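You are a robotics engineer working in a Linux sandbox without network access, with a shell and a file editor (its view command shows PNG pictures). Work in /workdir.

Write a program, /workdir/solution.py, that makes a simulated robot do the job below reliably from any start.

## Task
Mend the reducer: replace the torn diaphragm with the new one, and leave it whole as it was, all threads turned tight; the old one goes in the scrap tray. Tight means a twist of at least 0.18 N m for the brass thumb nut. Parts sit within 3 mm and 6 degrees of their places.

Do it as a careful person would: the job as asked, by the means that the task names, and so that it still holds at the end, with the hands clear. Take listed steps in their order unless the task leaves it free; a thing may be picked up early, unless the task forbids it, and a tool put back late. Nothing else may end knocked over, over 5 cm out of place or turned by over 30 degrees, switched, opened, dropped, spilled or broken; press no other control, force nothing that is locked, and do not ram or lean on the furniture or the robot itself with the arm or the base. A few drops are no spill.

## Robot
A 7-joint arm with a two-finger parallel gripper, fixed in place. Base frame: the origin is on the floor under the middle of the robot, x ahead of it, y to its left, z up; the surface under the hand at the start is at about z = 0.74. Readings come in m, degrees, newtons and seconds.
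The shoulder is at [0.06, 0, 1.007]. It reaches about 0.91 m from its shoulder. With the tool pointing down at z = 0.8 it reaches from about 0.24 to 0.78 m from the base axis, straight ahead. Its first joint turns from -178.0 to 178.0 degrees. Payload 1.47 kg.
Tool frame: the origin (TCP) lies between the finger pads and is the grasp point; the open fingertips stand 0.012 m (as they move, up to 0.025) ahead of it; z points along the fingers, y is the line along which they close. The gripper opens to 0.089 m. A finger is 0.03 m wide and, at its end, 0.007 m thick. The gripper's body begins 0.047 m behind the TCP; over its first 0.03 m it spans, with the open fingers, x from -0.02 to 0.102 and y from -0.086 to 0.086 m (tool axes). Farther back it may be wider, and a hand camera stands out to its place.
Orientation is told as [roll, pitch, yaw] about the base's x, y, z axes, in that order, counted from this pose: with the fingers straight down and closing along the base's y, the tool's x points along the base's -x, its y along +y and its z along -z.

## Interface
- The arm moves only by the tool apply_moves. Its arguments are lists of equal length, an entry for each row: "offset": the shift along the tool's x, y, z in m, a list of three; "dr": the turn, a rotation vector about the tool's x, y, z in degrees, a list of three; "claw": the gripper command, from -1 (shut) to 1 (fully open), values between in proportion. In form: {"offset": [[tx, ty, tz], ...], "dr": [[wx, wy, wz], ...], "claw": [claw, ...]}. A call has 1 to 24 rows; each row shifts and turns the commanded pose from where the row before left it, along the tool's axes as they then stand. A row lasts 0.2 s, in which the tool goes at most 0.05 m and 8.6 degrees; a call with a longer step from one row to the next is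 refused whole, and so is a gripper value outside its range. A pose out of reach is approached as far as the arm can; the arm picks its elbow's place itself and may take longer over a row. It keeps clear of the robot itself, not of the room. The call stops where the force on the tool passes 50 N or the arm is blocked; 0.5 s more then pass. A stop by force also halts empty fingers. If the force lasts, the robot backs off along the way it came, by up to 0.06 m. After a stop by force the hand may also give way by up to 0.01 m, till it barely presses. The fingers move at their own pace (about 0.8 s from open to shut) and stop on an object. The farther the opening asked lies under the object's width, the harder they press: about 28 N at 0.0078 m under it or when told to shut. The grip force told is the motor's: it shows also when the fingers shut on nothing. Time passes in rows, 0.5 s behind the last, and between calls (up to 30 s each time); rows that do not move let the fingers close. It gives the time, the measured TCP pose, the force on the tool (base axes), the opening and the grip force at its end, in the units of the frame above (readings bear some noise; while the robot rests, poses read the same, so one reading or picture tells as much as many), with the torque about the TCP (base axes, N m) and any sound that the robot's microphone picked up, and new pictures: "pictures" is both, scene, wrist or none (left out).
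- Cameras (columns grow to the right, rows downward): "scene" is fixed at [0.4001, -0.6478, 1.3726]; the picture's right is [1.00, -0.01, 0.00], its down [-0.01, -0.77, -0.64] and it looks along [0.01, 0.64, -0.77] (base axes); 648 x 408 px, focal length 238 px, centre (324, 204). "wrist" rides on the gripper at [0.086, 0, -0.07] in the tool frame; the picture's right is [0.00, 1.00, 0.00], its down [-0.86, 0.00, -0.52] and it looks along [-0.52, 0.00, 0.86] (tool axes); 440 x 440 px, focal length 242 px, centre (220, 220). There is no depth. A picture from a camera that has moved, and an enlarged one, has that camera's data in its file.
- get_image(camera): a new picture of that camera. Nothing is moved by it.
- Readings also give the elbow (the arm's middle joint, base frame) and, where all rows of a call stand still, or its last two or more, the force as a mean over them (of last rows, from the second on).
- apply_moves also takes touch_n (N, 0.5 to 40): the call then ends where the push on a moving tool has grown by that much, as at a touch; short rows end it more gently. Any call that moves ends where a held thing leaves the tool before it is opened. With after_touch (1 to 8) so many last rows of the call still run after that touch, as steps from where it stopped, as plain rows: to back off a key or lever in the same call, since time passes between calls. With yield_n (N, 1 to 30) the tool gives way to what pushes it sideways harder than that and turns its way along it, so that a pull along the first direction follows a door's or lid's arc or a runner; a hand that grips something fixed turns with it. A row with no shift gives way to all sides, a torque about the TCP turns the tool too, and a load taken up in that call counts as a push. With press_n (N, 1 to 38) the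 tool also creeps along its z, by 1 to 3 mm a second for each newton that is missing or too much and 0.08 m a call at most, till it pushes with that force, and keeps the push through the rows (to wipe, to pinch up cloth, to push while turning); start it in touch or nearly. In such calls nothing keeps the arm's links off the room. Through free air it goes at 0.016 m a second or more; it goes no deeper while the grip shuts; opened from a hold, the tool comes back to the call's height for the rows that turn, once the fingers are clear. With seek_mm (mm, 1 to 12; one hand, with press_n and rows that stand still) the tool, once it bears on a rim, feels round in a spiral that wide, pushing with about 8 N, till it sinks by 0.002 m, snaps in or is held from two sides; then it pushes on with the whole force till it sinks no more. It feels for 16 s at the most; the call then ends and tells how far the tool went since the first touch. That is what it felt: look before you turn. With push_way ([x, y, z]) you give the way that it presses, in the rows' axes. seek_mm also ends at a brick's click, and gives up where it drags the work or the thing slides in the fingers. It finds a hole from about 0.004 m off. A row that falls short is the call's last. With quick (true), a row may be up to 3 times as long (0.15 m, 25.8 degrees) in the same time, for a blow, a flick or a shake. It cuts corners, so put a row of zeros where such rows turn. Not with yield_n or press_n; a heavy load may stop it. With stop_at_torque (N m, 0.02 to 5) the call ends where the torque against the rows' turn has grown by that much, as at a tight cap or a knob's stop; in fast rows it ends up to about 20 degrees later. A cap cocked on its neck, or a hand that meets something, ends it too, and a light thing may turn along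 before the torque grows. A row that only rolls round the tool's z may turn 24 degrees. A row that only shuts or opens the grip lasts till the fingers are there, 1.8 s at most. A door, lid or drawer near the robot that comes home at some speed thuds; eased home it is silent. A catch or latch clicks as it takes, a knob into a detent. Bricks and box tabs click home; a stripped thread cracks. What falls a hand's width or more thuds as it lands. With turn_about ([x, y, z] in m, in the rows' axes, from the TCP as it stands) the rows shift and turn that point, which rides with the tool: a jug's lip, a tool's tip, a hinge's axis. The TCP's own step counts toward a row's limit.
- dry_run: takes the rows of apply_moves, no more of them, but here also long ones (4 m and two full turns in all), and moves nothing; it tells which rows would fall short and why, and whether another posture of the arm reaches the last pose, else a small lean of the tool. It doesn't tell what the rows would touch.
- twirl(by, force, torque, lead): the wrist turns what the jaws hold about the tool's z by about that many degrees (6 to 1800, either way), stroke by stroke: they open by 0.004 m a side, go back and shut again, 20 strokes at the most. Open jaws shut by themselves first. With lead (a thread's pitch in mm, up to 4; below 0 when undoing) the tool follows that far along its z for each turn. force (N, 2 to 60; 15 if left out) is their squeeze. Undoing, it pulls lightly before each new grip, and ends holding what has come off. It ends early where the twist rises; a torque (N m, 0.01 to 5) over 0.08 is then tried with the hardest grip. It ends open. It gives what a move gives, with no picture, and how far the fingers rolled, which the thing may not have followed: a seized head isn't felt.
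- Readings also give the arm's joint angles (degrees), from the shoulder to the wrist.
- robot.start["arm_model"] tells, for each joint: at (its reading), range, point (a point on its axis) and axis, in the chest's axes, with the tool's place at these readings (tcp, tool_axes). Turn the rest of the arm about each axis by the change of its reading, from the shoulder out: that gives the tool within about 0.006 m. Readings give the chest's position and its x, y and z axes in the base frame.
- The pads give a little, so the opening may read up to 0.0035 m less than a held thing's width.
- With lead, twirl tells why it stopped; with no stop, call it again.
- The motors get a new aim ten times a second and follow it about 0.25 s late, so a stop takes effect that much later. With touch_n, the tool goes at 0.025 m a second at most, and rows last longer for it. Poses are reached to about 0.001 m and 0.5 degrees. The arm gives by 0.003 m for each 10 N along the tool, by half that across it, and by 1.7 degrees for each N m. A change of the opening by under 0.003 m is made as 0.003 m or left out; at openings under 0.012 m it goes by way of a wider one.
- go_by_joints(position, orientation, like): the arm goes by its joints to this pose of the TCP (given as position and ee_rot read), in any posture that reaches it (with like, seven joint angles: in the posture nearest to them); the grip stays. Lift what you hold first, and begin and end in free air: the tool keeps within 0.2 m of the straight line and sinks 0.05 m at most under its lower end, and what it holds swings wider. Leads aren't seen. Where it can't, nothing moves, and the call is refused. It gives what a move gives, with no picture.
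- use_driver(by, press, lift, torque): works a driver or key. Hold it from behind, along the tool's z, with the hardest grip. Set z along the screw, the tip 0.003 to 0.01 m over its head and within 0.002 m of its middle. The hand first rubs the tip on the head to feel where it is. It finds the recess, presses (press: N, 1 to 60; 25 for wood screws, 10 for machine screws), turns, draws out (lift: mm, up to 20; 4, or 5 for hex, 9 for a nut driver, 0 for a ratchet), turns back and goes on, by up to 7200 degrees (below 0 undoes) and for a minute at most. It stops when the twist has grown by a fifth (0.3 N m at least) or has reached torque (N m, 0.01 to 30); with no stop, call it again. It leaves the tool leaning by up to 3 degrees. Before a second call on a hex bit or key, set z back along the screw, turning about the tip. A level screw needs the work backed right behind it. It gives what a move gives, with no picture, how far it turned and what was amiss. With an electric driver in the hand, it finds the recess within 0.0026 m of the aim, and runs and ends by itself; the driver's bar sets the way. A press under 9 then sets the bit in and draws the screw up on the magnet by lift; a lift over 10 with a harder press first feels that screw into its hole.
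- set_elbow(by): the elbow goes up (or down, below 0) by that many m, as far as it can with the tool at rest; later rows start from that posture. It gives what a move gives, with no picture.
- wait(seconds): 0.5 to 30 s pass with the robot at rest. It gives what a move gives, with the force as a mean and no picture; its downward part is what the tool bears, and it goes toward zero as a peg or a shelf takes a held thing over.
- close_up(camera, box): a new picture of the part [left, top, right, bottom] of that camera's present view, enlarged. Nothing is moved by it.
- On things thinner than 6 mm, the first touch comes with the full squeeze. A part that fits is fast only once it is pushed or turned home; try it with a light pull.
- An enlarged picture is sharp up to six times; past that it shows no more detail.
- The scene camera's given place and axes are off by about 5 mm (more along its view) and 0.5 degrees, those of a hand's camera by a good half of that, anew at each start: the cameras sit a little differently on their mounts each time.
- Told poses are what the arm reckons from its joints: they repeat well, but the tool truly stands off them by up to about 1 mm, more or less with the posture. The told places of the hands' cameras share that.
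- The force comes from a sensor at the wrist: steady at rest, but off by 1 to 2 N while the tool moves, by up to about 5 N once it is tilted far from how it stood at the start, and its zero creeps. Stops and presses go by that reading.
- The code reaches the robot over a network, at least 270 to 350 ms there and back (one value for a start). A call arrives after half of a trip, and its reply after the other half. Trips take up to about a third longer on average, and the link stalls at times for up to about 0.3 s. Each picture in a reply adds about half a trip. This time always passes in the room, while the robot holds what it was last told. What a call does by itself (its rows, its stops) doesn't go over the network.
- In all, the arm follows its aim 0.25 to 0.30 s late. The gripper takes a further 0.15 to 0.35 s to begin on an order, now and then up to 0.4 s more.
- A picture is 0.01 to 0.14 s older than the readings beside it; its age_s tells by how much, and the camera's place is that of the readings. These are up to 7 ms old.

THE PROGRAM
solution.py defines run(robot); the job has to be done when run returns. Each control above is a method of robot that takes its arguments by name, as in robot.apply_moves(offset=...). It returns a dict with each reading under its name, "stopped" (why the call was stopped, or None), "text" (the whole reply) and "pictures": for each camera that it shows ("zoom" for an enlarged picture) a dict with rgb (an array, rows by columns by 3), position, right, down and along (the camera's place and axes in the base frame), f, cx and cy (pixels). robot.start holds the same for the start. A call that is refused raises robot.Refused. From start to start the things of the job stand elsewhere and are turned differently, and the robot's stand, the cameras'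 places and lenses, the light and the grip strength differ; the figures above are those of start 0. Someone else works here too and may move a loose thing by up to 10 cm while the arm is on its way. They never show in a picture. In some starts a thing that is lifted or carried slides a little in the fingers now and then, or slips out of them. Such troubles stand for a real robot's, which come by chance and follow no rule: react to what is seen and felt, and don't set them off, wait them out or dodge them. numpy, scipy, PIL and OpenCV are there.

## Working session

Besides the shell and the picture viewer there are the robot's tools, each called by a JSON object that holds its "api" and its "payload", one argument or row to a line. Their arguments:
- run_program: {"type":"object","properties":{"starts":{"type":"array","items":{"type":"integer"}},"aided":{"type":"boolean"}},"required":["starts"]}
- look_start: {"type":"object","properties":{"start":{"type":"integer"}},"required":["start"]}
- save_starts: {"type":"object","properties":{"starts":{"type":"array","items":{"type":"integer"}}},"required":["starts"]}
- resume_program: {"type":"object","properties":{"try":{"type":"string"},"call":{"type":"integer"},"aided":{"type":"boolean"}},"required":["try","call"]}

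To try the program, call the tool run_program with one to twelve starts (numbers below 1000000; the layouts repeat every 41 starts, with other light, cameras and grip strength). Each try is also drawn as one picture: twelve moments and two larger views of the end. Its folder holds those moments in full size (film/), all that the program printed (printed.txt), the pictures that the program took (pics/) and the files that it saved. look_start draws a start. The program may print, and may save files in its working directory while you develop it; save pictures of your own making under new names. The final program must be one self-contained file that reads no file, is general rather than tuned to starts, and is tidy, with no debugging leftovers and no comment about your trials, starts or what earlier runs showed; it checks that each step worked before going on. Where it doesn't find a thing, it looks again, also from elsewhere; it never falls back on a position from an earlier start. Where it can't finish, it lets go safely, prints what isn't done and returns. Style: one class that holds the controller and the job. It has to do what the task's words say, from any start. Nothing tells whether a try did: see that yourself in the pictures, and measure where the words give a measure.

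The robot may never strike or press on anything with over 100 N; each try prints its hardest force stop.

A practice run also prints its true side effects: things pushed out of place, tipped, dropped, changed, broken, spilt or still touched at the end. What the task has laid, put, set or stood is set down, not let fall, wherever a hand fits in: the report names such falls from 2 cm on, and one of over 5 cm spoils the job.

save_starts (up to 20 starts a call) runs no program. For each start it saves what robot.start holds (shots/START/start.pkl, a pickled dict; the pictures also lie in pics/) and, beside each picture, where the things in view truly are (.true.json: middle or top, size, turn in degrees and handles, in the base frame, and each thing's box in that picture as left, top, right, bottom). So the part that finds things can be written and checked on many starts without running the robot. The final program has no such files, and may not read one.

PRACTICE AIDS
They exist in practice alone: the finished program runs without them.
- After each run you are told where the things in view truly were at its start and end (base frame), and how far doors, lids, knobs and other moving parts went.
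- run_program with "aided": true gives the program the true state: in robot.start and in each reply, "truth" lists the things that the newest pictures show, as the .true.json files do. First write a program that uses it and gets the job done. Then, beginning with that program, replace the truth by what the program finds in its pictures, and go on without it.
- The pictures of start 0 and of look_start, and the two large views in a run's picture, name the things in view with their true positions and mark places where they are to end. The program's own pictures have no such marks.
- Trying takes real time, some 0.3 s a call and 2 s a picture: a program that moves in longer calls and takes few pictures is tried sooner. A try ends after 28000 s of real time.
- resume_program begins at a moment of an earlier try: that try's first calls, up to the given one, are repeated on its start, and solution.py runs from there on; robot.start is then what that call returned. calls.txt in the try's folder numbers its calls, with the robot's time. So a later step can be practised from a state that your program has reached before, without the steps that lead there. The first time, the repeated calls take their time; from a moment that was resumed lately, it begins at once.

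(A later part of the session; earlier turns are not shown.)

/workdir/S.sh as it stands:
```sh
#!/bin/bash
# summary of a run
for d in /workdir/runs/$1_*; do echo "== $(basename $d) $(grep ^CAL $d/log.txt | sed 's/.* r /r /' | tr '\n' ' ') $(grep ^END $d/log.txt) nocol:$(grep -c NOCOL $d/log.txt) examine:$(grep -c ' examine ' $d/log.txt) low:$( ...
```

{"api": "run_program", "payload": {
  "starts": [52,61,63,64,66,67,68,69,70],
  "aided": true
}}

```text
start 52: the program ran to its end; ended at 1547 s after 649 calls; force stops 0; side effects: none; picture: runs/034_start52/film.png
truly, at the start (base frame, m): diaphragm middle [0.758, -0.265, 0.751], turned 77.0 degrees; reducer cover middle [0.546, -0.405, 0.827], turned -135.0 degrees; brass thumb nut middle [0.58, -0.438, 0.817], turned -135.0 degrees; brass thumb nut middle [0.553, -0.338, 0.817], turned -135.0 degrees; brass thumb nut middle [0.479, -0.412, 0.817], turned -135.0 degrees; torn diaphragm middle [0.546, -0.405, 0.809], turned -135.0 degrees; scrap top [0.411, -0.583, 0.744], turned -139.0 degrees
truly, at the end (base frame, m): diaphragm middle [0.525, -0.399, 0.809], turned 105.0 degrees; reducer cover middle [0.547, -0.405, 0.827], turned -135.0 degrees; brass thumb nut middle [0.58, -0.438, 0.817], turned 70.0 degrees; brass thumb nut middle [0.553, -0.338, 0.817], turned 68.0 degrees; brass thumb nut middle [0.479, -0.412, 0.817], turned 66.0 degrees; torn diaphragm middle [0.405, -0.594, 0.755], turned -156.0 degrees; scrap top [0.411, -0.583, 0.744], turned -139.0 degrees; scrap tray middle [0.411, -0.583, 0.757], turned -139.0 degrees; reducer leaflet middle [0.801, -0.623, 0.873], turned -139.0 degrees; temperature sensor middle [0.795, -0.11, 0.765], turned -135.0 degrees
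truly, parts that move: brown carton front top flap turns from 90 (shut) to 0 (open) degrees: 0 at the start, 0 to 0 on the way, 0 at the end; brown carton left top flap turns from 90 (shut) to 0 (open) degrees: 0 at the start, 0 to 0 on the way, 0 at the end; brown carton back top flap turns from 90 (shut) to 0 (open) degrees: 0 at the start, 0 to 0 on the way, 0 at the end
The far thumb nut is tightened to 0.29 N m.
The left thumb nut is tightened to 0.29 N m.
The right thumb nut is tightened to 0.29 N m.
The diaphragm is replaced and the reducer is whole and tight.

start 61: the program ran to its end; ended at 1793 s after 776 calls; force stops 0; side effects: none; picture: runs/034_start61/film.png
truly, at the start (base frame, m): diaphragm middle [0.79, 0.251, 0.751], turned -42.0 degrees; reducer cover middle [0.723, 0.0, 0.827], turned -90.0 degrees; brass thumb nut middle [0.77, 0.0, 0.817], turned -90.0 degrees; brass thumb nut middle [0.68, 0.052, 0.817], turned -90.0 degrees; brass thumb nut middle [0.68, -0.052, 0.817], turned -90.0 degrees; torn diaphragm middle [0.723, 0.0, 0.809], turned -90.0 degrees; scrap top [0.704, -0.192, 0.744], turned -84.0 degrees
truly, at the end (base frame, m): diaphragm middle [0.723, 0.0, 0.809], turned -90.0 degrees; reducer cover middle [0.723, -0.001, 0.827], turned -90.0 degrees; brass thumb nut middle [0.77, 0.0, 0.817], turned -26.0 degrees; brass thumb nut middle [0.68, 0.052, 0.817], turned 113.0 degrees; brass thumb nut middle [0.68, -0.052, 0.817], turned 106.0 degrees; torn diaphragm middle [0.714, -0.208, 0.755], turned -107.0 degrees; scrap top [0.704, -0.192, 0.744], turned -84.0 degrees; scrap tray middle [0.704, -0.192, 0.757], turned -84.0 degrees; reducer leaflet middle [1.036, -0.018, 0.873], turned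 -92.0 degrees; temperature sensor middle [0.69, 0.384, 0.765], turned -90.0 degrees
The far thumb nut is tightened to 0.30 N m.
The left thumb nut is tightened to 0.28 N m.
The right thumb nut is tightened to 0.29 N m.
The diaphragm is replaced and the reducer is whole and tight.

start 63: the program ran to its end; ended at 1526 s after 666 calls; force stops 0; side effects: none; picture: runs/034_start63/film.png
truly, at the start (base frame, m): diaphragm middle [0.663, 0.189, 0.751], turned -155.0 degrees; reducer cover middle [0.673, 0.05, 0.827], turned -90.0 degrees; brass thumb nut middle [0.72, 0.05, 0.817], turned -90.0 degrees; brass thumb nut middle [0.63, 0.102, 0.817], turned -90.0 degrees; brass thumb nut middle [0.63, -0.002, 0.817], turned -90.0 degrees; torn diaphragm middle [0.673, 0.05, 0.809], turned -90.0 degrees; scrap top [0.739, -0.153, 0.744], turned -87.0 degrees; scrap tray middle [0.739, -0.153, 0.757], turned -87.0 degrees
truly, at the end (base frame, m): diaphragm middle [0.654, 0.038, 0.809], turned 150.0 degrees; reducer cover middle [0.672, 0.05, 0.827], turned -90.0 degrees; brass thumb nut middle [0.72, 0.05, 0.817], turned 115.0 degrees; brass thumb nut middle [0.63, 0.102, 0.817], turned 120.0 degrees; brass thumb nut middle [0.63, -0.002, 0.817], turned 109.0 degrees; torn diaphragm middle [0.746, -0.169, 0.755], turned -109.0 degrees; scrap top [0.739, -0.153, 0.744], turned -87.0 degrees; scrap tray middle [0.739, -0.153, 0.757], turned -87.0 degrees; reducer leaflet middle [1.026, -0.024, 0.873], turned -77.0 degrees; temperature sensor middle [0.64, 0.434, 0.765], turned -90.0 degrees
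truly, parts that move: brown carton front top flap turns from 90 (shut) to 0 (open) degrees: 0 at the start, 0 to 0 on the way, 0 at the end
The far thumb nut is tightened to 0.29 N m.
The left thumb nut is tightened to 0.28 N m.
The right thumb nut is tightened to 0.30 N m.
The diaphragm is replaced and the reducer is whole and tight.

start 64: the program ran to its end; ended at 1908 s after 823 calls; force stops 0; side effects: none; picture: runs/034_start64/film.png
truly, at the start (base frame, m): diaphragm middle [0.635, 0.263, 0.751], turned -52.0 degrees; reducer cover middle [0.723, 0.05, 0.827], turned -90.0 degrees; brass thumb nut middle [0.77, 0.05, 0.817], turned -90.0 degrees; brass thumb nut middle [0.68, 0.102, 0.817], turned -90.0 degrees; brass thumb nut middle [0.68, -0.002, 0.817], turned -90.0 degrees; torn diaphragm middle [0.723, 0.05, 0.809], turned -90.0 degrees; scrap top [0.706, -0.158, 0.744], turned -84.0 degrees
truly, at the end (base frame, m): diaphragm middle [0.723, 0.049, 0.809], turned -90.0 degrees; reducer cover middle [0.723, 0.05, 0.827], turned -90.0 degrees; brass thumb nut middle [0.77, 0.05, 0.817], turned -109.0 degrees; brass thumb nut middle [0.68, 0.102, 0.817], turned 122.0 degrees; brass thumb nut middle [0.68, -0.002, 0.817], turned 109.0 degrees; torn diaphragm middle [0.717, -0.174, 0.755], turned -110.0 degrees; scrap top [0.706, -0.158, 0.744], turned -84.0 degrees; scrap tray middle [0.706, -0.158, 0.757], turned -84.0 degrees; reducer leaflet middle [1.067, 0.025, 0.873], turned -103.0 degrees; temperature sensor middle [0.69, 0.434, 0.765], turned -90.0 degrees
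truly, parts that move: brown carton left top flap turns from 90 (shut) to 0 (open) degrees: 0 at the start, 0 to 0 on the way, 0 at the end
The far thumb nut is tightened to 0.30 N m.
The left thumb nut is tightened to 0.29 N m.
The right thumb nut is tightened to 0.30 N m.
The diaphragm is replaced and the reducer is whole and tight.

start 66: the program ran to its end; ended at 1613 s after 688 calls; force stops 0; side effects: none; picture: runs/034_start66/film.png
truly, at the start (base frame, m): diaphragm middle [0.771, 0.195, 0.751], turned 58.0 degrees; reducer cover middle [0.673, 0.0, 0.827], turned -90.0 degrees; brass thumb nut middle [0.72, 0.0, 0.817], turned -90.0 degrees; brass thumb nut middle [0.63, 0.052, 0.817], turned -90.0 degrees; brass thumb nut middle [0.63, -0.052, 0.817], turned -90.0 degrees; torn diaphragm middle [0.673, 0.0, 0.809], turned -90.0 degrees; scrap top [0.649, -0.214, 0.744], turned -99.0 degrees
truly, at the end (base frame, m): diaphragm middle [0.654, 0.011, 0.809], turned 30.0 degrees; reducer cover middle [0.673, 0.0, 0.827], turned -90.0 degrees; brass thumb nut middle [0.72, 0.0, 0.817], turned 112.0 degrees; brass thumb nut middle [0.63, 0.052, 0.817], turned 113.0 degrees; brass thumb nut middle [0.63, -0.052, 0.817], turned 104.0 degrees; torn diaphragm middle [0.65, -0.221, 0.755], turned -110.0 degrees; scrap top [0.649, -0.214, 0.744], turned -99.0 degrees; scrap tray middle [0.649, -0.214, 0.757], turned -99.0 degrees; reducer leaflet middle [1.02, -0.014, 0.873], turned -98.0 degrees; temperature sensor middle [0.64, 0.384, 0.765], turned -90.0 degrees
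truly, parts that move: brown carton left top flap turns from 90 (shut) to 0 (open) degrees: 0 at the start, 0 to 0 on the way, 0 at the end
The far thumb nut is tightened to 0.28 N m.
The left thumb nut is tightened to 0.35 N m.
The right thumb nut is tightened to 0.32 N m.
The diaphragm is replaced and the reducer is whole and tight.

start 67: the program ran to its end; ended at 1508 s after 668 calls; force stops 0; side effects: none; picture: runs/034_start67/film.png
truly, at the start (base frame, m): diaphragm middle [0.605, -0.284, 0.751], turned 44.0 degrees; reducer cover middle [0.476, -0.476, 0.827], turned -135.0 degrees; brass thumb nut middle [0.509, -0.509, 0.817], turned -135.0 degrees; brass thumb nut middle [0.482, -0.409, 0.817], turned -135.0 degrees; brass thumb nut middle [0.409, -0.482, 0.817], turned -135.0 degrees; torn diaphragm middle [0.476, -0.476, 0.809], turned -135.0 degrees; scrap top [0.375, -0.668, 0.744], turned -120.0 degrees
truly, at the end (base frame, m): diaphragm middle [0.47, -0.455, 0.809], turned -15.0 degrees; reducer cover middle [0.476, -0.476, 0.827], turned -135.0 degrees; brass thumb nut middle [0.509, -0.509, 0.817], turned 63.0 degrees; brass thumb nut middle [0.482, -0.409, 0.817], turned 67.0 degrees; brass thumb nut middle [0.409, -0.482, 0.817], turned 56.0 degrees; torn diaphragm middle [0.378, -0.689, 0.755], turned -149.0 degrees; scrap top [0.376, -0.668, 0.744], turned -120.0 degrees; scrap tray middle [0.376, -0.668, 0.757], turned -120.0 degrees; reducer leaflet middle [0.662, -0.704, 0.873], turned -138.0 degrees; temperature sensor middle [0.724, -0.181, 0.765], turned -135.0 degrees
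truly, parts that move: brown carton back top flap turns from 90 (shut) to 0 (open) degrees: 0 at the start, 0 to 0 on the way, 0 at the end; brown carton front top flap turns from 90 (shut) to 0 (open) degrees: 0 at the start, 0 to 0 on the way, 0 at the end
The far thumb nut is tightened to 0.30 N m.
The left thumb nut is tightened to 0.28 N m.
The right thumb nut is tightened to 0.29 N m.
The diaphragm is replaced and the reducer is whole and tight.

start 68: the program ran to its end; ended at 1924 s after 844 calls; force stops 0; side effects: none; picture: runs/034_start68/film.png
truly, at the start (base frame, m): diaphragm middle [0.52, 0.345, 0.751], turned 134.0 degrees; reducer cover middle [0.673, 0.2, 0.827], turned -90.0 degrees; brass thumb nut middle [0.72, 0.2, 0.817], turned -90.0 degrees; brass thumb nut middle [0.63, 0.252, 0.817], turned -90.0 degrees; brass thumb nut middle [0.63, 0.148, 0.817], turned -90.0 degrees; torn diaphragm middle [0.673, 0.2, 0.809], turned -90.0 degrees; scrap top [0.755, -0.013, 0.744], turned -80.0 degrees
truly, at the end (base frame, m): diaphragm middle [0.654, 0.189, 0.809], turned 150.0 degrees; reducer cover middle [0.674, 0.2, 0.827], turned -90.0 degrees; brass thumb nut middle [0.72, 0.2, 0.817], turned -85.0 degrees; brass thumb nut middle [0.63, 0.252, 0.817], turned -138.0 degrees; brass thumb nut middle [0.63, 0.148, 0.817], turned 90.0 degrees; torn diaphragm middle [0.769, -0.029, 0.755], turned -110.0 degrees; scrap top [0.755, -0.013, 0.744], turned -80.0 degrees; scrap tray middle [0.755, -0.013, 0.757], turned -80.0 degrees; reducer leaflet middle [1.023, 0.135, 0.873], turned -84.0 degrees
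truly, parts that move: brown carton front top flap turns from 90 (shut) to 0 (open) degrees: 0 at the start, 0 to 0 on the way, 0 at the end
Trying again: the far thumb nut slipped out of the fingers.
Trying again: the left thumb nut slipped out of the fingers.
Trying again: the left thumb nut slipped out of the fingers.
The far thumb nut is tightened to 0.32 N m.
The left thumb nut is tightened to 0.30 N m.
The right thumb nut is tightened to 0.29 N m.
The diaphragm is replaced and the reducer is whole and tight.

start 69: the program ran to its end; ended at 1626 s after 687 calls; force stops 0; side effects: none; picture: runs/034_start69/film.png
truly, at the start (base frame, m): diaphragm middle [0.644, 0.3, 0.751], turned 133.0 degrees; reducer cover middle [0.673, 0.05, 0.827], turned -90.0 degrees; brass thumb nut middle [0.72, 0.05, 0.817], turned -90.0 degrees; brass thumb nut middle [0.63, 0.102, 0.817], turned -90.0 degrees; brass thumb nut middle [0.63, -0.002, 0.817], turned -90.0 degrees; torn diaphragm middle [0.673, 0.05, 0.809], turned -90.0 degrees; scrap top [0.75, -0.171, 0.744], turned -86.0 degrees; nozzle set box middle [0.415, -0.59, 0.757], turned 3.0 degrees; carton leaflet middle [0.795, -0.377, 0.873], turned 0.0 degrees
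truly, at the end (base frame, m): diaphragm middle [0.654, 0.039, 0.809], turned 150.0 degrees; reducer cover middle [0.673, 0.05, 0.827], turned -90.0 degrees; brass thumb nut middle [0.72, 0.05, 0.817], turned 113.0 degrees; brass thumb nut middle [0.63, 0.102, 0.817], turned 117.0 degrees; brass thumb nut middle [0.63, -0.002, 0.817], turned 36.0 degrees; torn diaphragm middle [0.757, -0.187, 0.755], turned -110.0 degrees; scrap top [0.75, -0.172, 0.744], turned -86.0 degrees; scrap tray middle [0.75, -0.172, 0.757], turned -86.0 degrees; reducer leaflet middle [0.968, 0.077, 0.873], turned -87.0 degrees; temperature sensor middle [0.64, 0.434, 0.765], turned -90.0 degrees
truly, parts that move: brown carton left top flap turns from 90 (shut) to 0 (open) degrees: 0 at the start, 0 to 0 on the way, 0 at the end
The far thumb nut is tightened to 0.31 N m.
The left thumb nut is tightened to 0.32 N m.
The right thumb nut is tightened to 0.29 N m.
The diaphragm is replaced and the reducer is whole and tight.

start 70: the program ran to its end; ended at 1550 s after 674 calls; force stops 0; side effects: none; picture: runs/034_start70/film.png
truly, at the start (base frame, m): diaphragm middle [0.587, 0.214, 0.751], turned 27.0 degrees; reducer cover middle [0.673, 0.05, 0.827], turned -90.0 degrees; brass thumb nut middle [0.72, 0.05, 0.817], turned -90.0 degrees; brass thumb nut middle [0.63, 0.102, 0.817], turned -90.0 degrees; brass thumb nut middle [0.63, -0.002, 0.817], turned -90.0 degrees; torn diaphragm middle [0.673, 0.05, 0.809], turned -90.0 degrees; scrap top [0.663, -0.154, 0.744], turned -104.0 degrees
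truly, at the end (base frame, m): diaphragm middle [0.653, 0.061, 0.809], turned 30.0 degrees; reducer cover middle [0.673, 0.05, 0.827], turned -90.0 degrees; brass thumb nut middle [0.72, 0.05, 0.817], turned 113.0 degrees; brass thumb nut middle [0.63, 0.102, 0.817], turned 113.0 degrees; brass thumb nut middle [0.63, -0.002, 0.817], turned 108.0 degrees; torn diaphragm middle [0.662, -0.16, 0.755], turned -111.0 degrees; scrap top [0.663, -0.154, 0.744], turned -104.0 degrees; scrap tray middle [0.663, -0.154, 0.757], turned -104.0 degrees; reducer leaflet middle [0.954, -0.016, 0.873], turned -89.0 degrees
The far thumb nut is tightened to 0.29 N m.
The left thumb nut is tightened to 0.31 N m.
The right thumb nut is tightened to 0.30 N m.
The diaphragm is replaced and the reducer is whole and tight.
```

```bash
cd /workdir; ./S.sh 034
```

```text
== 034_start52 r 0.621  END t 1547.2 nocol:0 examine:1 low:
== 034_start61 r 0.650  END t 1792.5 nocol:0 examine:2 low:F141 F142 
== 034_start63 r 0.601  END t 1526.0 nocol:0 examine:1 low:
== 034_start64 r 0.652  END t 1908.2 nocol:0 examine:3 low:F33 
== 034_start66 r 0.600  END t 1613.1 nocol:0 examine:1 low:
== 034_start67 r 0.619  END t 1508.0 nocol:0 examine:1 low:
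== 034_start68 r 0.632  END t 1923.7 nocol:0 examine:7 low:
SLIP c441 far at [-124.4, -154.0, 30.8]  ttilt 180 z[0.74, 0.765] w 0.0
SLIP c575 left at [-112.3, 10.4, 47.0]  w 0.0
SLIP c604 left at [-121.0, -30.0, 63.2]  ttilt 0 z[0.74, 0.765] w 0.0
== 034_start69 r 0.602  END t 1626.2 nocol:0 examine:1 low:
== 034_start70 r 0.602  END t 1549.7 nocol:0 examine:2 low:F141 
```

```bash
cd /workdir && f(){ grep -E "^(F|STEP|NOCOL|TAKEN)" runs/034_start$1/log.txt | awk -v k="^F$2 " '$0~k{p=1} p' | head -$3 | sed 's/ cpu.*//; s/, /,/g; s/ ttilt.*//' | cut -c1-110; echo; }; f 61 140 7; f 64 33 13; f 70 141 5
```

```text
F140 measure nut sh 0.98 p[545.4,-114.9,730.7] tilt 0.0 ERR [-0.6,-0.0,-8.8]
F141 measure nut sh 0.02 p[546.0,-114.7,740.7] tilt 0.6 ERR [-4.8,-97.5,1.2]
F142 settle nut sh 0.02 p[545.8,-114.8,740.2] tilt 0.0 ERR [-4.9,-97.6,0.7]
F143 examine nut sh 0.90 p[576.0,-10.2,728.4] tilt 17.8 ERR [0.3,7.4,-11.7]
F144 resolve nut sh 0.75 p[573.7,-20.5,740.6] tilt 1.0 ERR [0.6,0.3,1.1]
F145 resolve nut sh 0.85 p[573.7,-20.8,741.4] tilt 0.5 ERR [0.6,0.1,1.9]
F146 settle nut sh 0.89 p[573.6,-21.0,741.3] tilt 0.0 ERR [0.6,0.1,1.8]

F33 measure nut sh 0.00 p[537.6,-78.4,758.5] tilt 0.0 
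F34 examine nut sh 1.00 p[487.8,-83.5,720.8] tilt 19.8 
F35 resolve nut sh 0.63 p[495.3,-88.4,726.4] tilt 13.6 
F36 resolve nut sh 0.85 p[497.0,-83.4,764.5] tilt 179.1 
F37 check_grip nut sh 0.94 p[537.8,-91.1,773.0] tilt 90.3 ERR [-1.1,0.7,-0.1]
F38 check_grip nut sh 0.88 p[538.6,-90.0,768.9] tilt 90.3 ERR [0.2,0.8,-4.1]
F39 check_grip nut sh 0.81 p[539.1,-89.3,766.1] tilt 90.8 ERR [1.0,0.9,-7.1]
F40 check_grip nut sh 0.69 p[539.2,-88.3,761.1] tilt 87.8 ERR [2.0,1.5,-11.4]
F41 examine nut sh 0.54 p[538.2,-89.2,752.7] tilt 89.1 ERR [0.1,-0.4,-0.1]
F42 resolve nut sh 0.55 p[537.7,-89.9,753.2] tilt 92.8 ERR [-0.3,-1.2,-0.4]
F43 resolve nut sh 0.89 p[537.7,-89.7,753.2] tilt 92.1 ERR [-0.3,-1.1,-0.3]
F44 check_grip nut sh 0.94 p[550.0,-74.7,753.4] tilt 1.7 ERR [-0.6,0.1,-1.1]
F45 check_grip nut sh 0.92 p[550.8,-75.0,749.2] tilt 2.5 ERR [0.3,0.1,-5.3]

F141 measure nut sh 0.00 p[498.4,-75.6,726.9] tilt 0.5 ERR [-31.5,60.0,-12.6]
F142 examine nut sh 0.82 p[419.3,-1.6,725.5] tilt 22.3 ERR [-9.0,2.8,-15.0]
F143 resolve nut sh 0.35 p[432.9,-10.8,736.3] tilt 5.5 ERR [0.5,-1.6,-3.3]
F144 resolve nut sh 0.82 p[433.1,-9.7,738.7] tilt 2.2 ERR [1.0,-1.3,-0.8]
F145 settle nut sh 0.85 p[432.9,-8.8,739.2] tilt 0.0 ERR [0.9,-0.8,-0.3]
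```

```bash
cd /workdir && cat mk.sh && ./mk.sh final && wc solution.py && awk 'length>120' solution.py | head; sed -n 1,400p solution.py
```

```text
#!/bin/bash
cd /workdir
if [ "$1" = final ]; then cat src/[a-z]_*.py > solution.py; else cat src/[a-y]_*.py dev.py $1 > solution.py; fi
python3 -c "import ast;ast.parse(open('solution.py').read())" && wc -l solution.py
1635 solution.py
 1635  9905 86348 solution.py
"""Replace the torn diaphragm of a gas reducer.

The reducer is a stack on three studs: diaphragm, spring seat, spring, cover and three thumb
nuts. The stack is taken apart onto the bench, the old diaphragm is laid in the scrap tray, and
the stack is built up again on the new one. Every part is located by fitting its outline to
pictures of the wrist camera: before it is gripped, in the hand, and after it is put in place.

Poses are 4 x 4 matrices in the base frame. A part's origin is the middle of its underside.
Lengths are in metres, angles in degrees.
"""
from contextlib import suppress
from itertools import combinations, product
from types import SimpleNamespace as Record

import cv2
import numpy as np
from scipy.ndimage import grey_closing
from scipy.optimize import least_squares
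from scipy.spatial.distance import cdist
from scipy.spatial.transform import Rotation

UP = np.array([0.0, 0.0, 1.0])
NOMINAL_BENCH = 0.74
USUAL_BRIGHTNESS = 148

# The gripper and the arm.
FULL_OPENING = 0.0887
TIP_AHEAD = 0.025
PAD_HALF_WIDTH = 0.015
FINGER_PLAY = 0.009
NUT_PLAY = 0.0065
SOFT_GRIP = 0.0115  # The opening that just holds the new diaphragm by its pin.
WRIST_BEHIND = 0.247
WRIST_ASIDE = 0.076
WRIST_REACH = (0.19, 0.635)
SPARE_REACH = 0.01  # Kept in reserve to make up for a part that sits askew in the fingers.
MOST_TURN = 135
LEAST_LEAN, MOST_LEAN = -32, 57
SIDE_GIVE = 0.0002
CLEARANCE = 0.01
PALM = list(product(np.linspace(-0.02, 0.102, 9), np.linspace(-0.086, 0.086, 11), [-0.047]))
WRIST = [*product([-0.058], (-0.03, 0, 0.03), np.linspace(-0.085, -0.19, 6)),
         *product([-0.11], (-0.05, 0, 0.05), (-0.22, -0.25))]

# The reducer. Heights are counted from the bench.
STUD_CIRCLE = 0.06
STUDS = [(STUD_CIRCLE * np.cos(a), STUD_CIRCLE * np.sin(a)) for a in np.radians([0, 120, 240])]
FLANGE_HEIGHT = 0.058
STUD_HEIGHT = 0.072
COVER_HEIGHT = 0.060
NUT_HEIGHT = 0.065
REDUCER_HEIGHT = 0.115
PITCH = 0.001
SNUG_TORQUE = 0.12
TIGHT_TORQUE = 0.21
AIMED_TORQUE = 0.28
PLATE_SIDE = 0.17
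TRAY_SIDE = 0.165
TRAY_FLOOR = 0.004
TRAY_HEIGHT = 0.035
MAP_CELL = 0.005

# The parts. Solids are upright cylinders (x, y, radius, bottom, top) whose edges show in pictures;
# bulk is more of them that only hide things and take up room. Bores are the rims of holes (x, y,
# radius, height). With blot, brass counts as one solid patch and only silhouettes are fitted. The
# fingers squeeze a band of the given width round the height "band", their tips reaching down to
# "tips". A part looks the same when turned by its period (0: round). It counts as found when the
# share "sure" of its outline lies on edges in two pictures.
SHAPES = {
    "nut": Record(
        solids=[(0, 0, 0.0127, 0.012, 0.025), (0, 0, 0.0105, 0.0, 0.003), (0, 0, 0.0068, 0.003, 0.012)],
        bulk=[],
        bores=[(0, 0, 0.0031, 0.025)],
        radius=0.013, height=0.025, width=0.026, band=0.0185, tips=0.008,
        period=0, blot=False, topples=True, sure=0.62),
    "cover": Record(
        solids=[(0, 0, 0.046, 0.0, 0.005), (0, 0, 0.024, 0.005, 0.043)]
        + [(x, y, 0.0115, 0.0, 0.005) for x, y in STUDS],
        bulk=[(0, 0, 0.008, 0.043, 0.055)],
        bores=[(x, y, 0.0036, 0.005) for x, y in STUDS],
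        radius=0.072, height=0.055, width=0.048, band=0.03, tips=0.017,
        period=120, blot=False, topples=False, sure=0.45),
    "spring": Record(
        solids=[(0, 0, 0.0138, 0.001, 0.029)],
        bulk=[],
        bores=[],
        radius=0.014, height=0.03, width=0.028, band=0.018, tips=0.007,
        period=0, blot=True, topples=True, sure=0.33),
    "seat": Record(
        solids=[(0, 0, 0.0185, 0.0, 0.009)],
        bulk=[(0, 0, 0.0105, 0.009, 0.015)],
        bores=[(0, 0, 0.0074, 0.015)],
        radius=0.0185, height=0.015, width=0.037, band=0.005, tips=0.0018,
        period=0, blot=False, topples=True, sure=0.55),
    "seat with spring": Record(
        solids=[(0, 0, 0.0185, 0.0, 0.009), (0, 0, 0.0138, 0.01, 0.038)],
        bulk=[],
        bores=[],
        radius=0.0185, height=0.039, width=0.037, band=0.005, tips=0.0018,
        period=0, blot=True, topples=False, sure=0.6),
    "diaphragm": Record(
        solids=[(0, 0, 0.046, 0.0, 0.002), (0, 0, 0.019, 0.002, 0.003), (0, 0, 0.007, 0.003, 0.0215)]
        + [(x, y, 0.0115, 0.0, 0.002) for x, y in STUDS],
        bulk=[],
        bores=[(x, y, 0.0036, 0.002) for x, y in STUDS],
        radius=0.072, height=0.022, width=0.014, band=0.013, tips=0.0045,
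        period=120, blot=False, topples=False, sure=0.42),
}
TOPPLED = 45  # A part that is tilted more than this has fallen over.

# The room that the reducer's body (plate, flange, posts, studs, fittings) and the tray take up.
SQUARE = [point for step in np.linspace(-0.5, 0.5, 21) for side in (-0.5, 0.5)
          for point in ((step, side), (side, step))]
BODY = Record(
    solids=[(0, 0, PLATE_SIDE / 2, 0.0, 0.01), (0, 0, 0.048, 0.0, FLANGE_HEIGHT)]
    + [(x, y, radius, 0.0, top) for x, y in STUDS for radius, top in ((0.012, FLANGE_HEIGHT), (0.003, STUD_HEIGHT))]
    + [(-out * x, -out * y, 0.016, 0.0, 0.045) for x, y in STUDS for out in (0.9, 1.2)],
    bulk=[(x * (PLATE_SIDE - 0.03), y * (PLATE_SIDE - 0.03), 0.015, 0.0, 0.01) for x, y in SQUARE])
TRAY = Record(
    solids=[(0, 0, TRAY_SIDE / 2, -TRAY_FLOOR, 0.0)],
    bulk=[(x * TRAY_SIDE, y * TRAY_SIDE, 0.005, 0.0, TRAY_HEIGHT - TRAY_FLOOR) for x, y in SQUARE])

# How far a fitted pose may stray from its guess: three shifts and three turns.
STANDING = (0.003, 0.003, 0.002, 0.01, 0.01, 4)
LOOSE = (0.003, 0.003, 0.003, 4, 4, 4)
TUMBLED = (0.005, 0.005, 0.008, 12, 12, 12)
PINCHED = (0.0015, 0.001, 0.0005, 0.5, 3, 3)

# The share of a fitted outline that must lie on edges for a single picture to be trusted.
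LEAST_SHARE = 0.38

# Shifts to try in turn where a part does not go onto its pin.
FEELERS = [0.0009 * np.array([x, y, 0]) for x, y in
           ((0, 0), (1, 0), (-1, 0), (0, 1), (0, -1), (2, 0), (-2, 0), (1, 1.5), (-1, -1.5), (-1, 1.5), (1, -1.5))]


class Trouble(Exception):
    """A step of the job could not be done."""


class Setback(Trouble):
    """A step went wrong in a way that another attempt may mend."""


class ReducerJob:
    """The controller and the job."""

    def __init__(self, robot):
        self.robot = robot
        self.claw = 1.0
        self.tool = self.joints = self.opening = self.force = self.moment = None
        self.note(robot.start)
        self.shoulder = np.add(robot.start["chest position"], robot.start["arm_model"]["point"][1])

        picture = robot.start["pictures"]["wrist"]
        camera = self.pose(picture["position"])
        camera[:3, :3] = np.transpose([picture["right"], picture["down"], picture["along"]])
        self.camera_in_tool = np.linalg.inv(self.tool) @ camera
        self.mount = np.zeros(7)
        self.white_balance = np.ones(3, np.float32)

        self.bench = NOMINAL_BENCH
        self.base = self.tray = self.ground = self.bare = self.room = None
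        self.parts = []
        self.scrap = self.held = self.in_hand = None

    # ---------------------------------------------------------------- geometry

    @staticmethod
    def altered(record, **changes):
        return Record(**{**vars(record), **changes})

    @staticmethod
    def pose(position=(0, 0, 0), turn=(0, 0, 0)):
        """The pose with this position and rotation vector."""
        result = np.eye(4)
        result[:3, :3] = Rotation.from_rotvec(turn, degrees=True).as_matrix()
        result[:3, 3] = position
        return result

    @staticmethod
    def apply(pose, points):
        return np.asarray(points) @ pose[:3, :3].T + pose[:3, 3]

    @staticmethod
    def bearing(vector):
        return float(np.degrees(np.arctan2(vector[1], vector[0])))

    @staticmethod
    def wrap(angle, period=360.0):
        return (angle + period / 2) % period - period / 2

    @staticmethod
    def tilt(pose):
        return float(np.degrees(np.arccos(np.clip(pose[2, 2], -1, 1))))

    @staticmethod
    def turn_between(a, b):
        """The rotation vector that turns one direction into another."""
        axis = np.cross(a, b)
        return axis / (np.linalg.norm(axis) + 1e-12) * np.degrees(np.arctan2(np.linalg.norm(axis), np.dot(a, b)))

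    @staticmethod
    def gap(a, b):
        """The level distance between two points."""
        return float(np.hypot(a[0] - b[0], a[1] - b[1]))

    @staticmethod
    def gaps(points, point):
        return np.linalg.norm(points[..., :2] - point[:2], axis=-1)

    @staticmethod
    def circle(count):
        angles = np.linspace(0, 2 * np.pi, count, endpoint=False)
        return np.column_stack([np.cos(angles), np.sin(angles), np.zeros(count)])

    def raised(self, pose, height):
        return self.pose(UP * height) @ pose

    def turned(self, pose, centre, turn):
        """The pose turned about a point by this rotation vector."""
        return self.pose(centre, turn) @ self.pose(-centre) @ pose

    def upright(self, pose, turn=0.0):
        """The pose without its tilt, turned about the vertical."""
        return self.pose(pose[:3, 3], UP * (self.bearing(pose[:3, 0]) + turn))

    def slid(self, pose, eye, rise):
        """The pose raised along its line of sight."""
        ray = eye - pose[:3, 3]
        return self.pose(ray * rise / ray[2]) @ pose

    def cylinders(self, shape, pose):
        """Upright cylinders (x, y, radius, bottom, top) that enclose a shape in this pose."""
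        x, y, radius, bottom, top = np.transpose(shape.solids + shape.bulk)
        x, y, z = self.apply(pose, np.column_stack([x, y, (bottom + top) / 2])).T
        half, slant = (top - bottom) / 2, np.hypot(*pose[:2, 2])
        rise = half * abs(pose[2, 2]) + radius * slant
        return np.column_stack([x, y, np.hypot(radius, half * slant), z - rise, z + rise])

    # ---------------------------------------------------------------- the arm

    def outward(self, point):
        return self.bearing(np.asarray(point) - self.shoulder)

    def hand(self, position, heading, lean=0.0):
        """A tool pose: the camera's side towards heading, the fingers leaning that way from straight down."""
        return self.pose(position, UP * heading) @ self.pose(turn=(0, -lean, 0)) @ np.diag([1.0, -1.0, -1.0, 1.0])

    def heading(self, tool):
        """The tool's heading, taken within half a turn of the outward direction."""
        outward = self.outward(tool[:3, 3])
        return outward + self.wrap(self.bearing(tool[:3, 1]) + 90 - outward)

    @staticmethod
    def lean(tool):
        return float(np.degrees(np.arcsin(tool[2, 0])))

    def reaches(self, tool, stretch=0.0):
        x, y, z = self.apply(np.linalg.inv(tool), self.shoulder)
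        return WRIST_REACH[0] <= np.hypot(np.hypot(x, y) - WRIST_ASIDE, z + WRIST_BEHIND) <= WRIST_REACH[1] + stretch

    def note(self, reply):
        """Take over the readings of a reply."""
        self.tool = self.pose(reply["position"])
        self.tool[:3, :3] = Rotation.from_euler("xyz", reply["ee_rot"], degrees=True).as_matrix() * (-1, 1, -1)
        self.opening = reply["width"]
        self.force = np.array(reply.get("mean force") or reply["ft_force"])
        self.moment = np.array(reply["moment"])
        self.joints = reply["joint angles"]

    def follow(self, path, **options):
        """Move through these poses, one for each row. Tells whether the end was reached without a stop."""
        steps = [np.linalg.inv(a) @ b for a, b in zip([self.tool] + path, path)]
        for first in range(0, len(steps), 24):
            rows = steps[first:first + 24]
            reply = self.robot.apply_moves(
                offset=[row[:3, 3].round(6).tolist() for row in rows],
                dr=[Rotation.from_matrix(row[:3, :3]).as_rotvec(degrees=True).round(4).tolist() for row in rows],
                claw=[self.claw] * len(rows), **options)
            self.note(reply)
            self.check_load(reply["stopped"])
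            if reply["stopped"]:
                return False
        return True

    def check_load(self, stopped):
        """Raise a Setback if the held part has left the fingers or is caught on something."""
        if self.held and ("left the tool" in (stopped or "") or self.opening < self.held.shape.width - 0.006):
            self.lose_load()
        if self.held and np.linalg.norm(self.force) > 25:
            name = self.held.name
            self.release()
            raise Setback(f"the {name} is caught")

    def lose_load(self):
        """Give the held part up for lost. Whatever the fingers have shut on instead is set down."""
        part, self.held = self.held, None
        part.pose, part.astray = self.tool @ self.in_hand, True
        self.note(self.robot.wait(seconds=2))
        if self.opening > part.grip_opening + 0.003:
            self.move(self.raised(self.tool, self.bench - self.tool[2, 3]), 0.002, touch_n=3)
        self.set_opening(self.opening + FINGER_PLAY)
        raise Setback(f"the {part.name} slipped out of the fingers")

    def line(self, start, goal, step, turn=8.0):
        """The poses on the straight way from start to goal; the wrist never rolls through its limit."""
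        first, last = self.heading(start), self.heading(goal)
        unturned = [self.pose(turn=-UP * angle)[:3, :3] @ end[:3, :3] for angle, end in ((first, start), (last, goal))]
        tip = Rotation.from_matrix(unturned[1] @ unturned[0].T).as_rotvec(degrees=True)
        shift = goal[:3, 3] - start[:3, 3]
        swing = np.hypot(abs(last - first) + abs(tip[2]), np.hypot(tip[0], tip[1]))
        count = int(max(np.linalg.norm(shift) / step, swing / turn)) + 1
        path = []
        for share in np.arange(1, count + 1) / count:
            pose = self.pose(start[:3, 3] + share * shift, UP * (first + share * (last - first)))
            pose[:3, :3] = pose[:3, :3] @ self.pose(turn=share * tip)[:3, :3] @ unturned[0]
            path.append(pose)
        return path

    def move(self, goal, step=0.02, rest=False, **options):
        """Go straight to goal; with rest, stand there for a steady reading of the force.

        The arm makes no turn finer than half a degree, so such a turn is left out.
        """
        turn = Rotation.from_matrix(self.tool[:3, :3] @ goal[:3, :3].T).as_rotvec(degrees=True)
        if np.linalg.norm(turn) < 0.45:
            goal = self.turned(goal, self.apply(goal, UP * TIP_AHEAD), turn)
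        return self.follow(self.line(self.tool, goal, step) + [goal] * 3 * rest, **options)

    def take_posture(self, tool):
        """Go to a pose in free air with the elbow up, or in the present posture if there is no way to that."""
        angles = Rotation.from_matrix(tool[:3, :3] * (-1, 1, -1)).as_euler("xyz", degrees=True)
        try:
            self.note(self.robot.go_by_joints(position=tool[:3, 3].tolist(), orientation=angles.tolist(),
                                              like=[self.outward(tool[:3, 3]), 0, 0, 90, 0, 80, 0]))
        except self.robot.Refused:
            self.move(tool)

    def overhead(self, tool):
        """The pose, raised till fingers and load pass over the reducer."""
        lowest = self.apply(tool, [(x, 0, TIP_AHEAD) for x in (-PAD_HALF_WIDTH, PAD_HALF_WIDTH)])[:, 2].min()
        if self.held:
            rim = self.circle(8) * self.held.shape.radius
            lowest = min(lowest, self.apply(tool @ self.in_hand, rim)[:, 2].min())
        return self.raised(tool, max(0.0, self.bench + REDUCER_HEIGHT + 0.012 - lowest))

    def travel(self, goal, opening=None):
        """Go up, across and down to goal; once they are up, empty fingers take this opening."""
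        top, across = self.overhead(self.tool), self.overhead(goal)
        free = top[2, 3] < self.tool[2, 3] + 0.003 or self.move(top, 0.015)
        if opening is not None:
            self.claw = self.claw_for(opening)
        if free and not self.held and abs(self.joints[2]) > 35:
            self.move(self.raised(top, 0.04))
            self.take_posture(self.tool)
        free = free and self.move(across, 0.025 if self.held else 0.035)
        if not (free and (across[2, 3] == goal[2, 3] or self.move(goal, 0.01, touch_n=6))):
            raise Setback("the arm was stopped on its way")

    @staticmethod
    def claw_for(opening):
        return float(np.clip(2 * opening / FULL_OPENING - 1, -1, 1))

    def set_opening(self, opening):
        self.claw = self.claw_for(opening)
        self.follow([self.tool])

    def feel(self):
        """The steady force on the tool."""
        self.follow([self.tool] * 2)
        return self.force

    def vantage(self, point, distance, heading=None, lean=20.0):
        """A tool pose from which the wrist camera sees point, clear of the fingers and their load."""
        aside = np.radians(5 if self.held else 23)
        ahead = self.camera_in_tool[:3, 3] + distance * np.array([-np.sin(aside), 0, np.cos(aside)])
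        heading = self.outward(point) if heading is None else heading
        tools = [self.overhead(self.hand(point, heading, lean + more) @ self.pose(-ahead))
                 for more in sorted(range(-24, 46, 3), key=abs)]
        return next(filter(self.reaches, tools), tools[0])

    # ---------------------------------------------------------------- room for the hand

    @staticmethod
    def finger_boxes(opening):
        """Boxes in the tool frame, as pairs of corners, that enclose the fingers."""
        inner = opening / 2 + 0.0004
        tip = np.interp(opening, [0.03, 0.045, 0.06, FULL_OPENING], [0.025, 0.024, 0.0215, 0.0125])
        sections = ((0.016, inner + 0.008, tip - 0.06, tip + 0.001), (0.016, inner + 0.014, tip - 0.06, tip - 0.015),
                    (0.016, inner + 0.024, tip - 0.075, tip - 0.042), (0.02, 0.09, -0.1, tip - 0.064))
        return [((-x, side * inner, back), (x, side * outer, front))
                for x, outer, back, front in sections for side in (-1, 1)]

    def intrusions(self, tool, part, margin, loaded=True):
        """How deep points of the hand round a part, and of its load, reach into things grown sideways by margin."""
        boxes = self.finger_boxes(part.shape.width)
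        if not loaded:
            boxes += self.finger_boxes(part.shape.width + FINGER_PLAY)
        points = [(x, y, b[2]) for a, b in boxes
```

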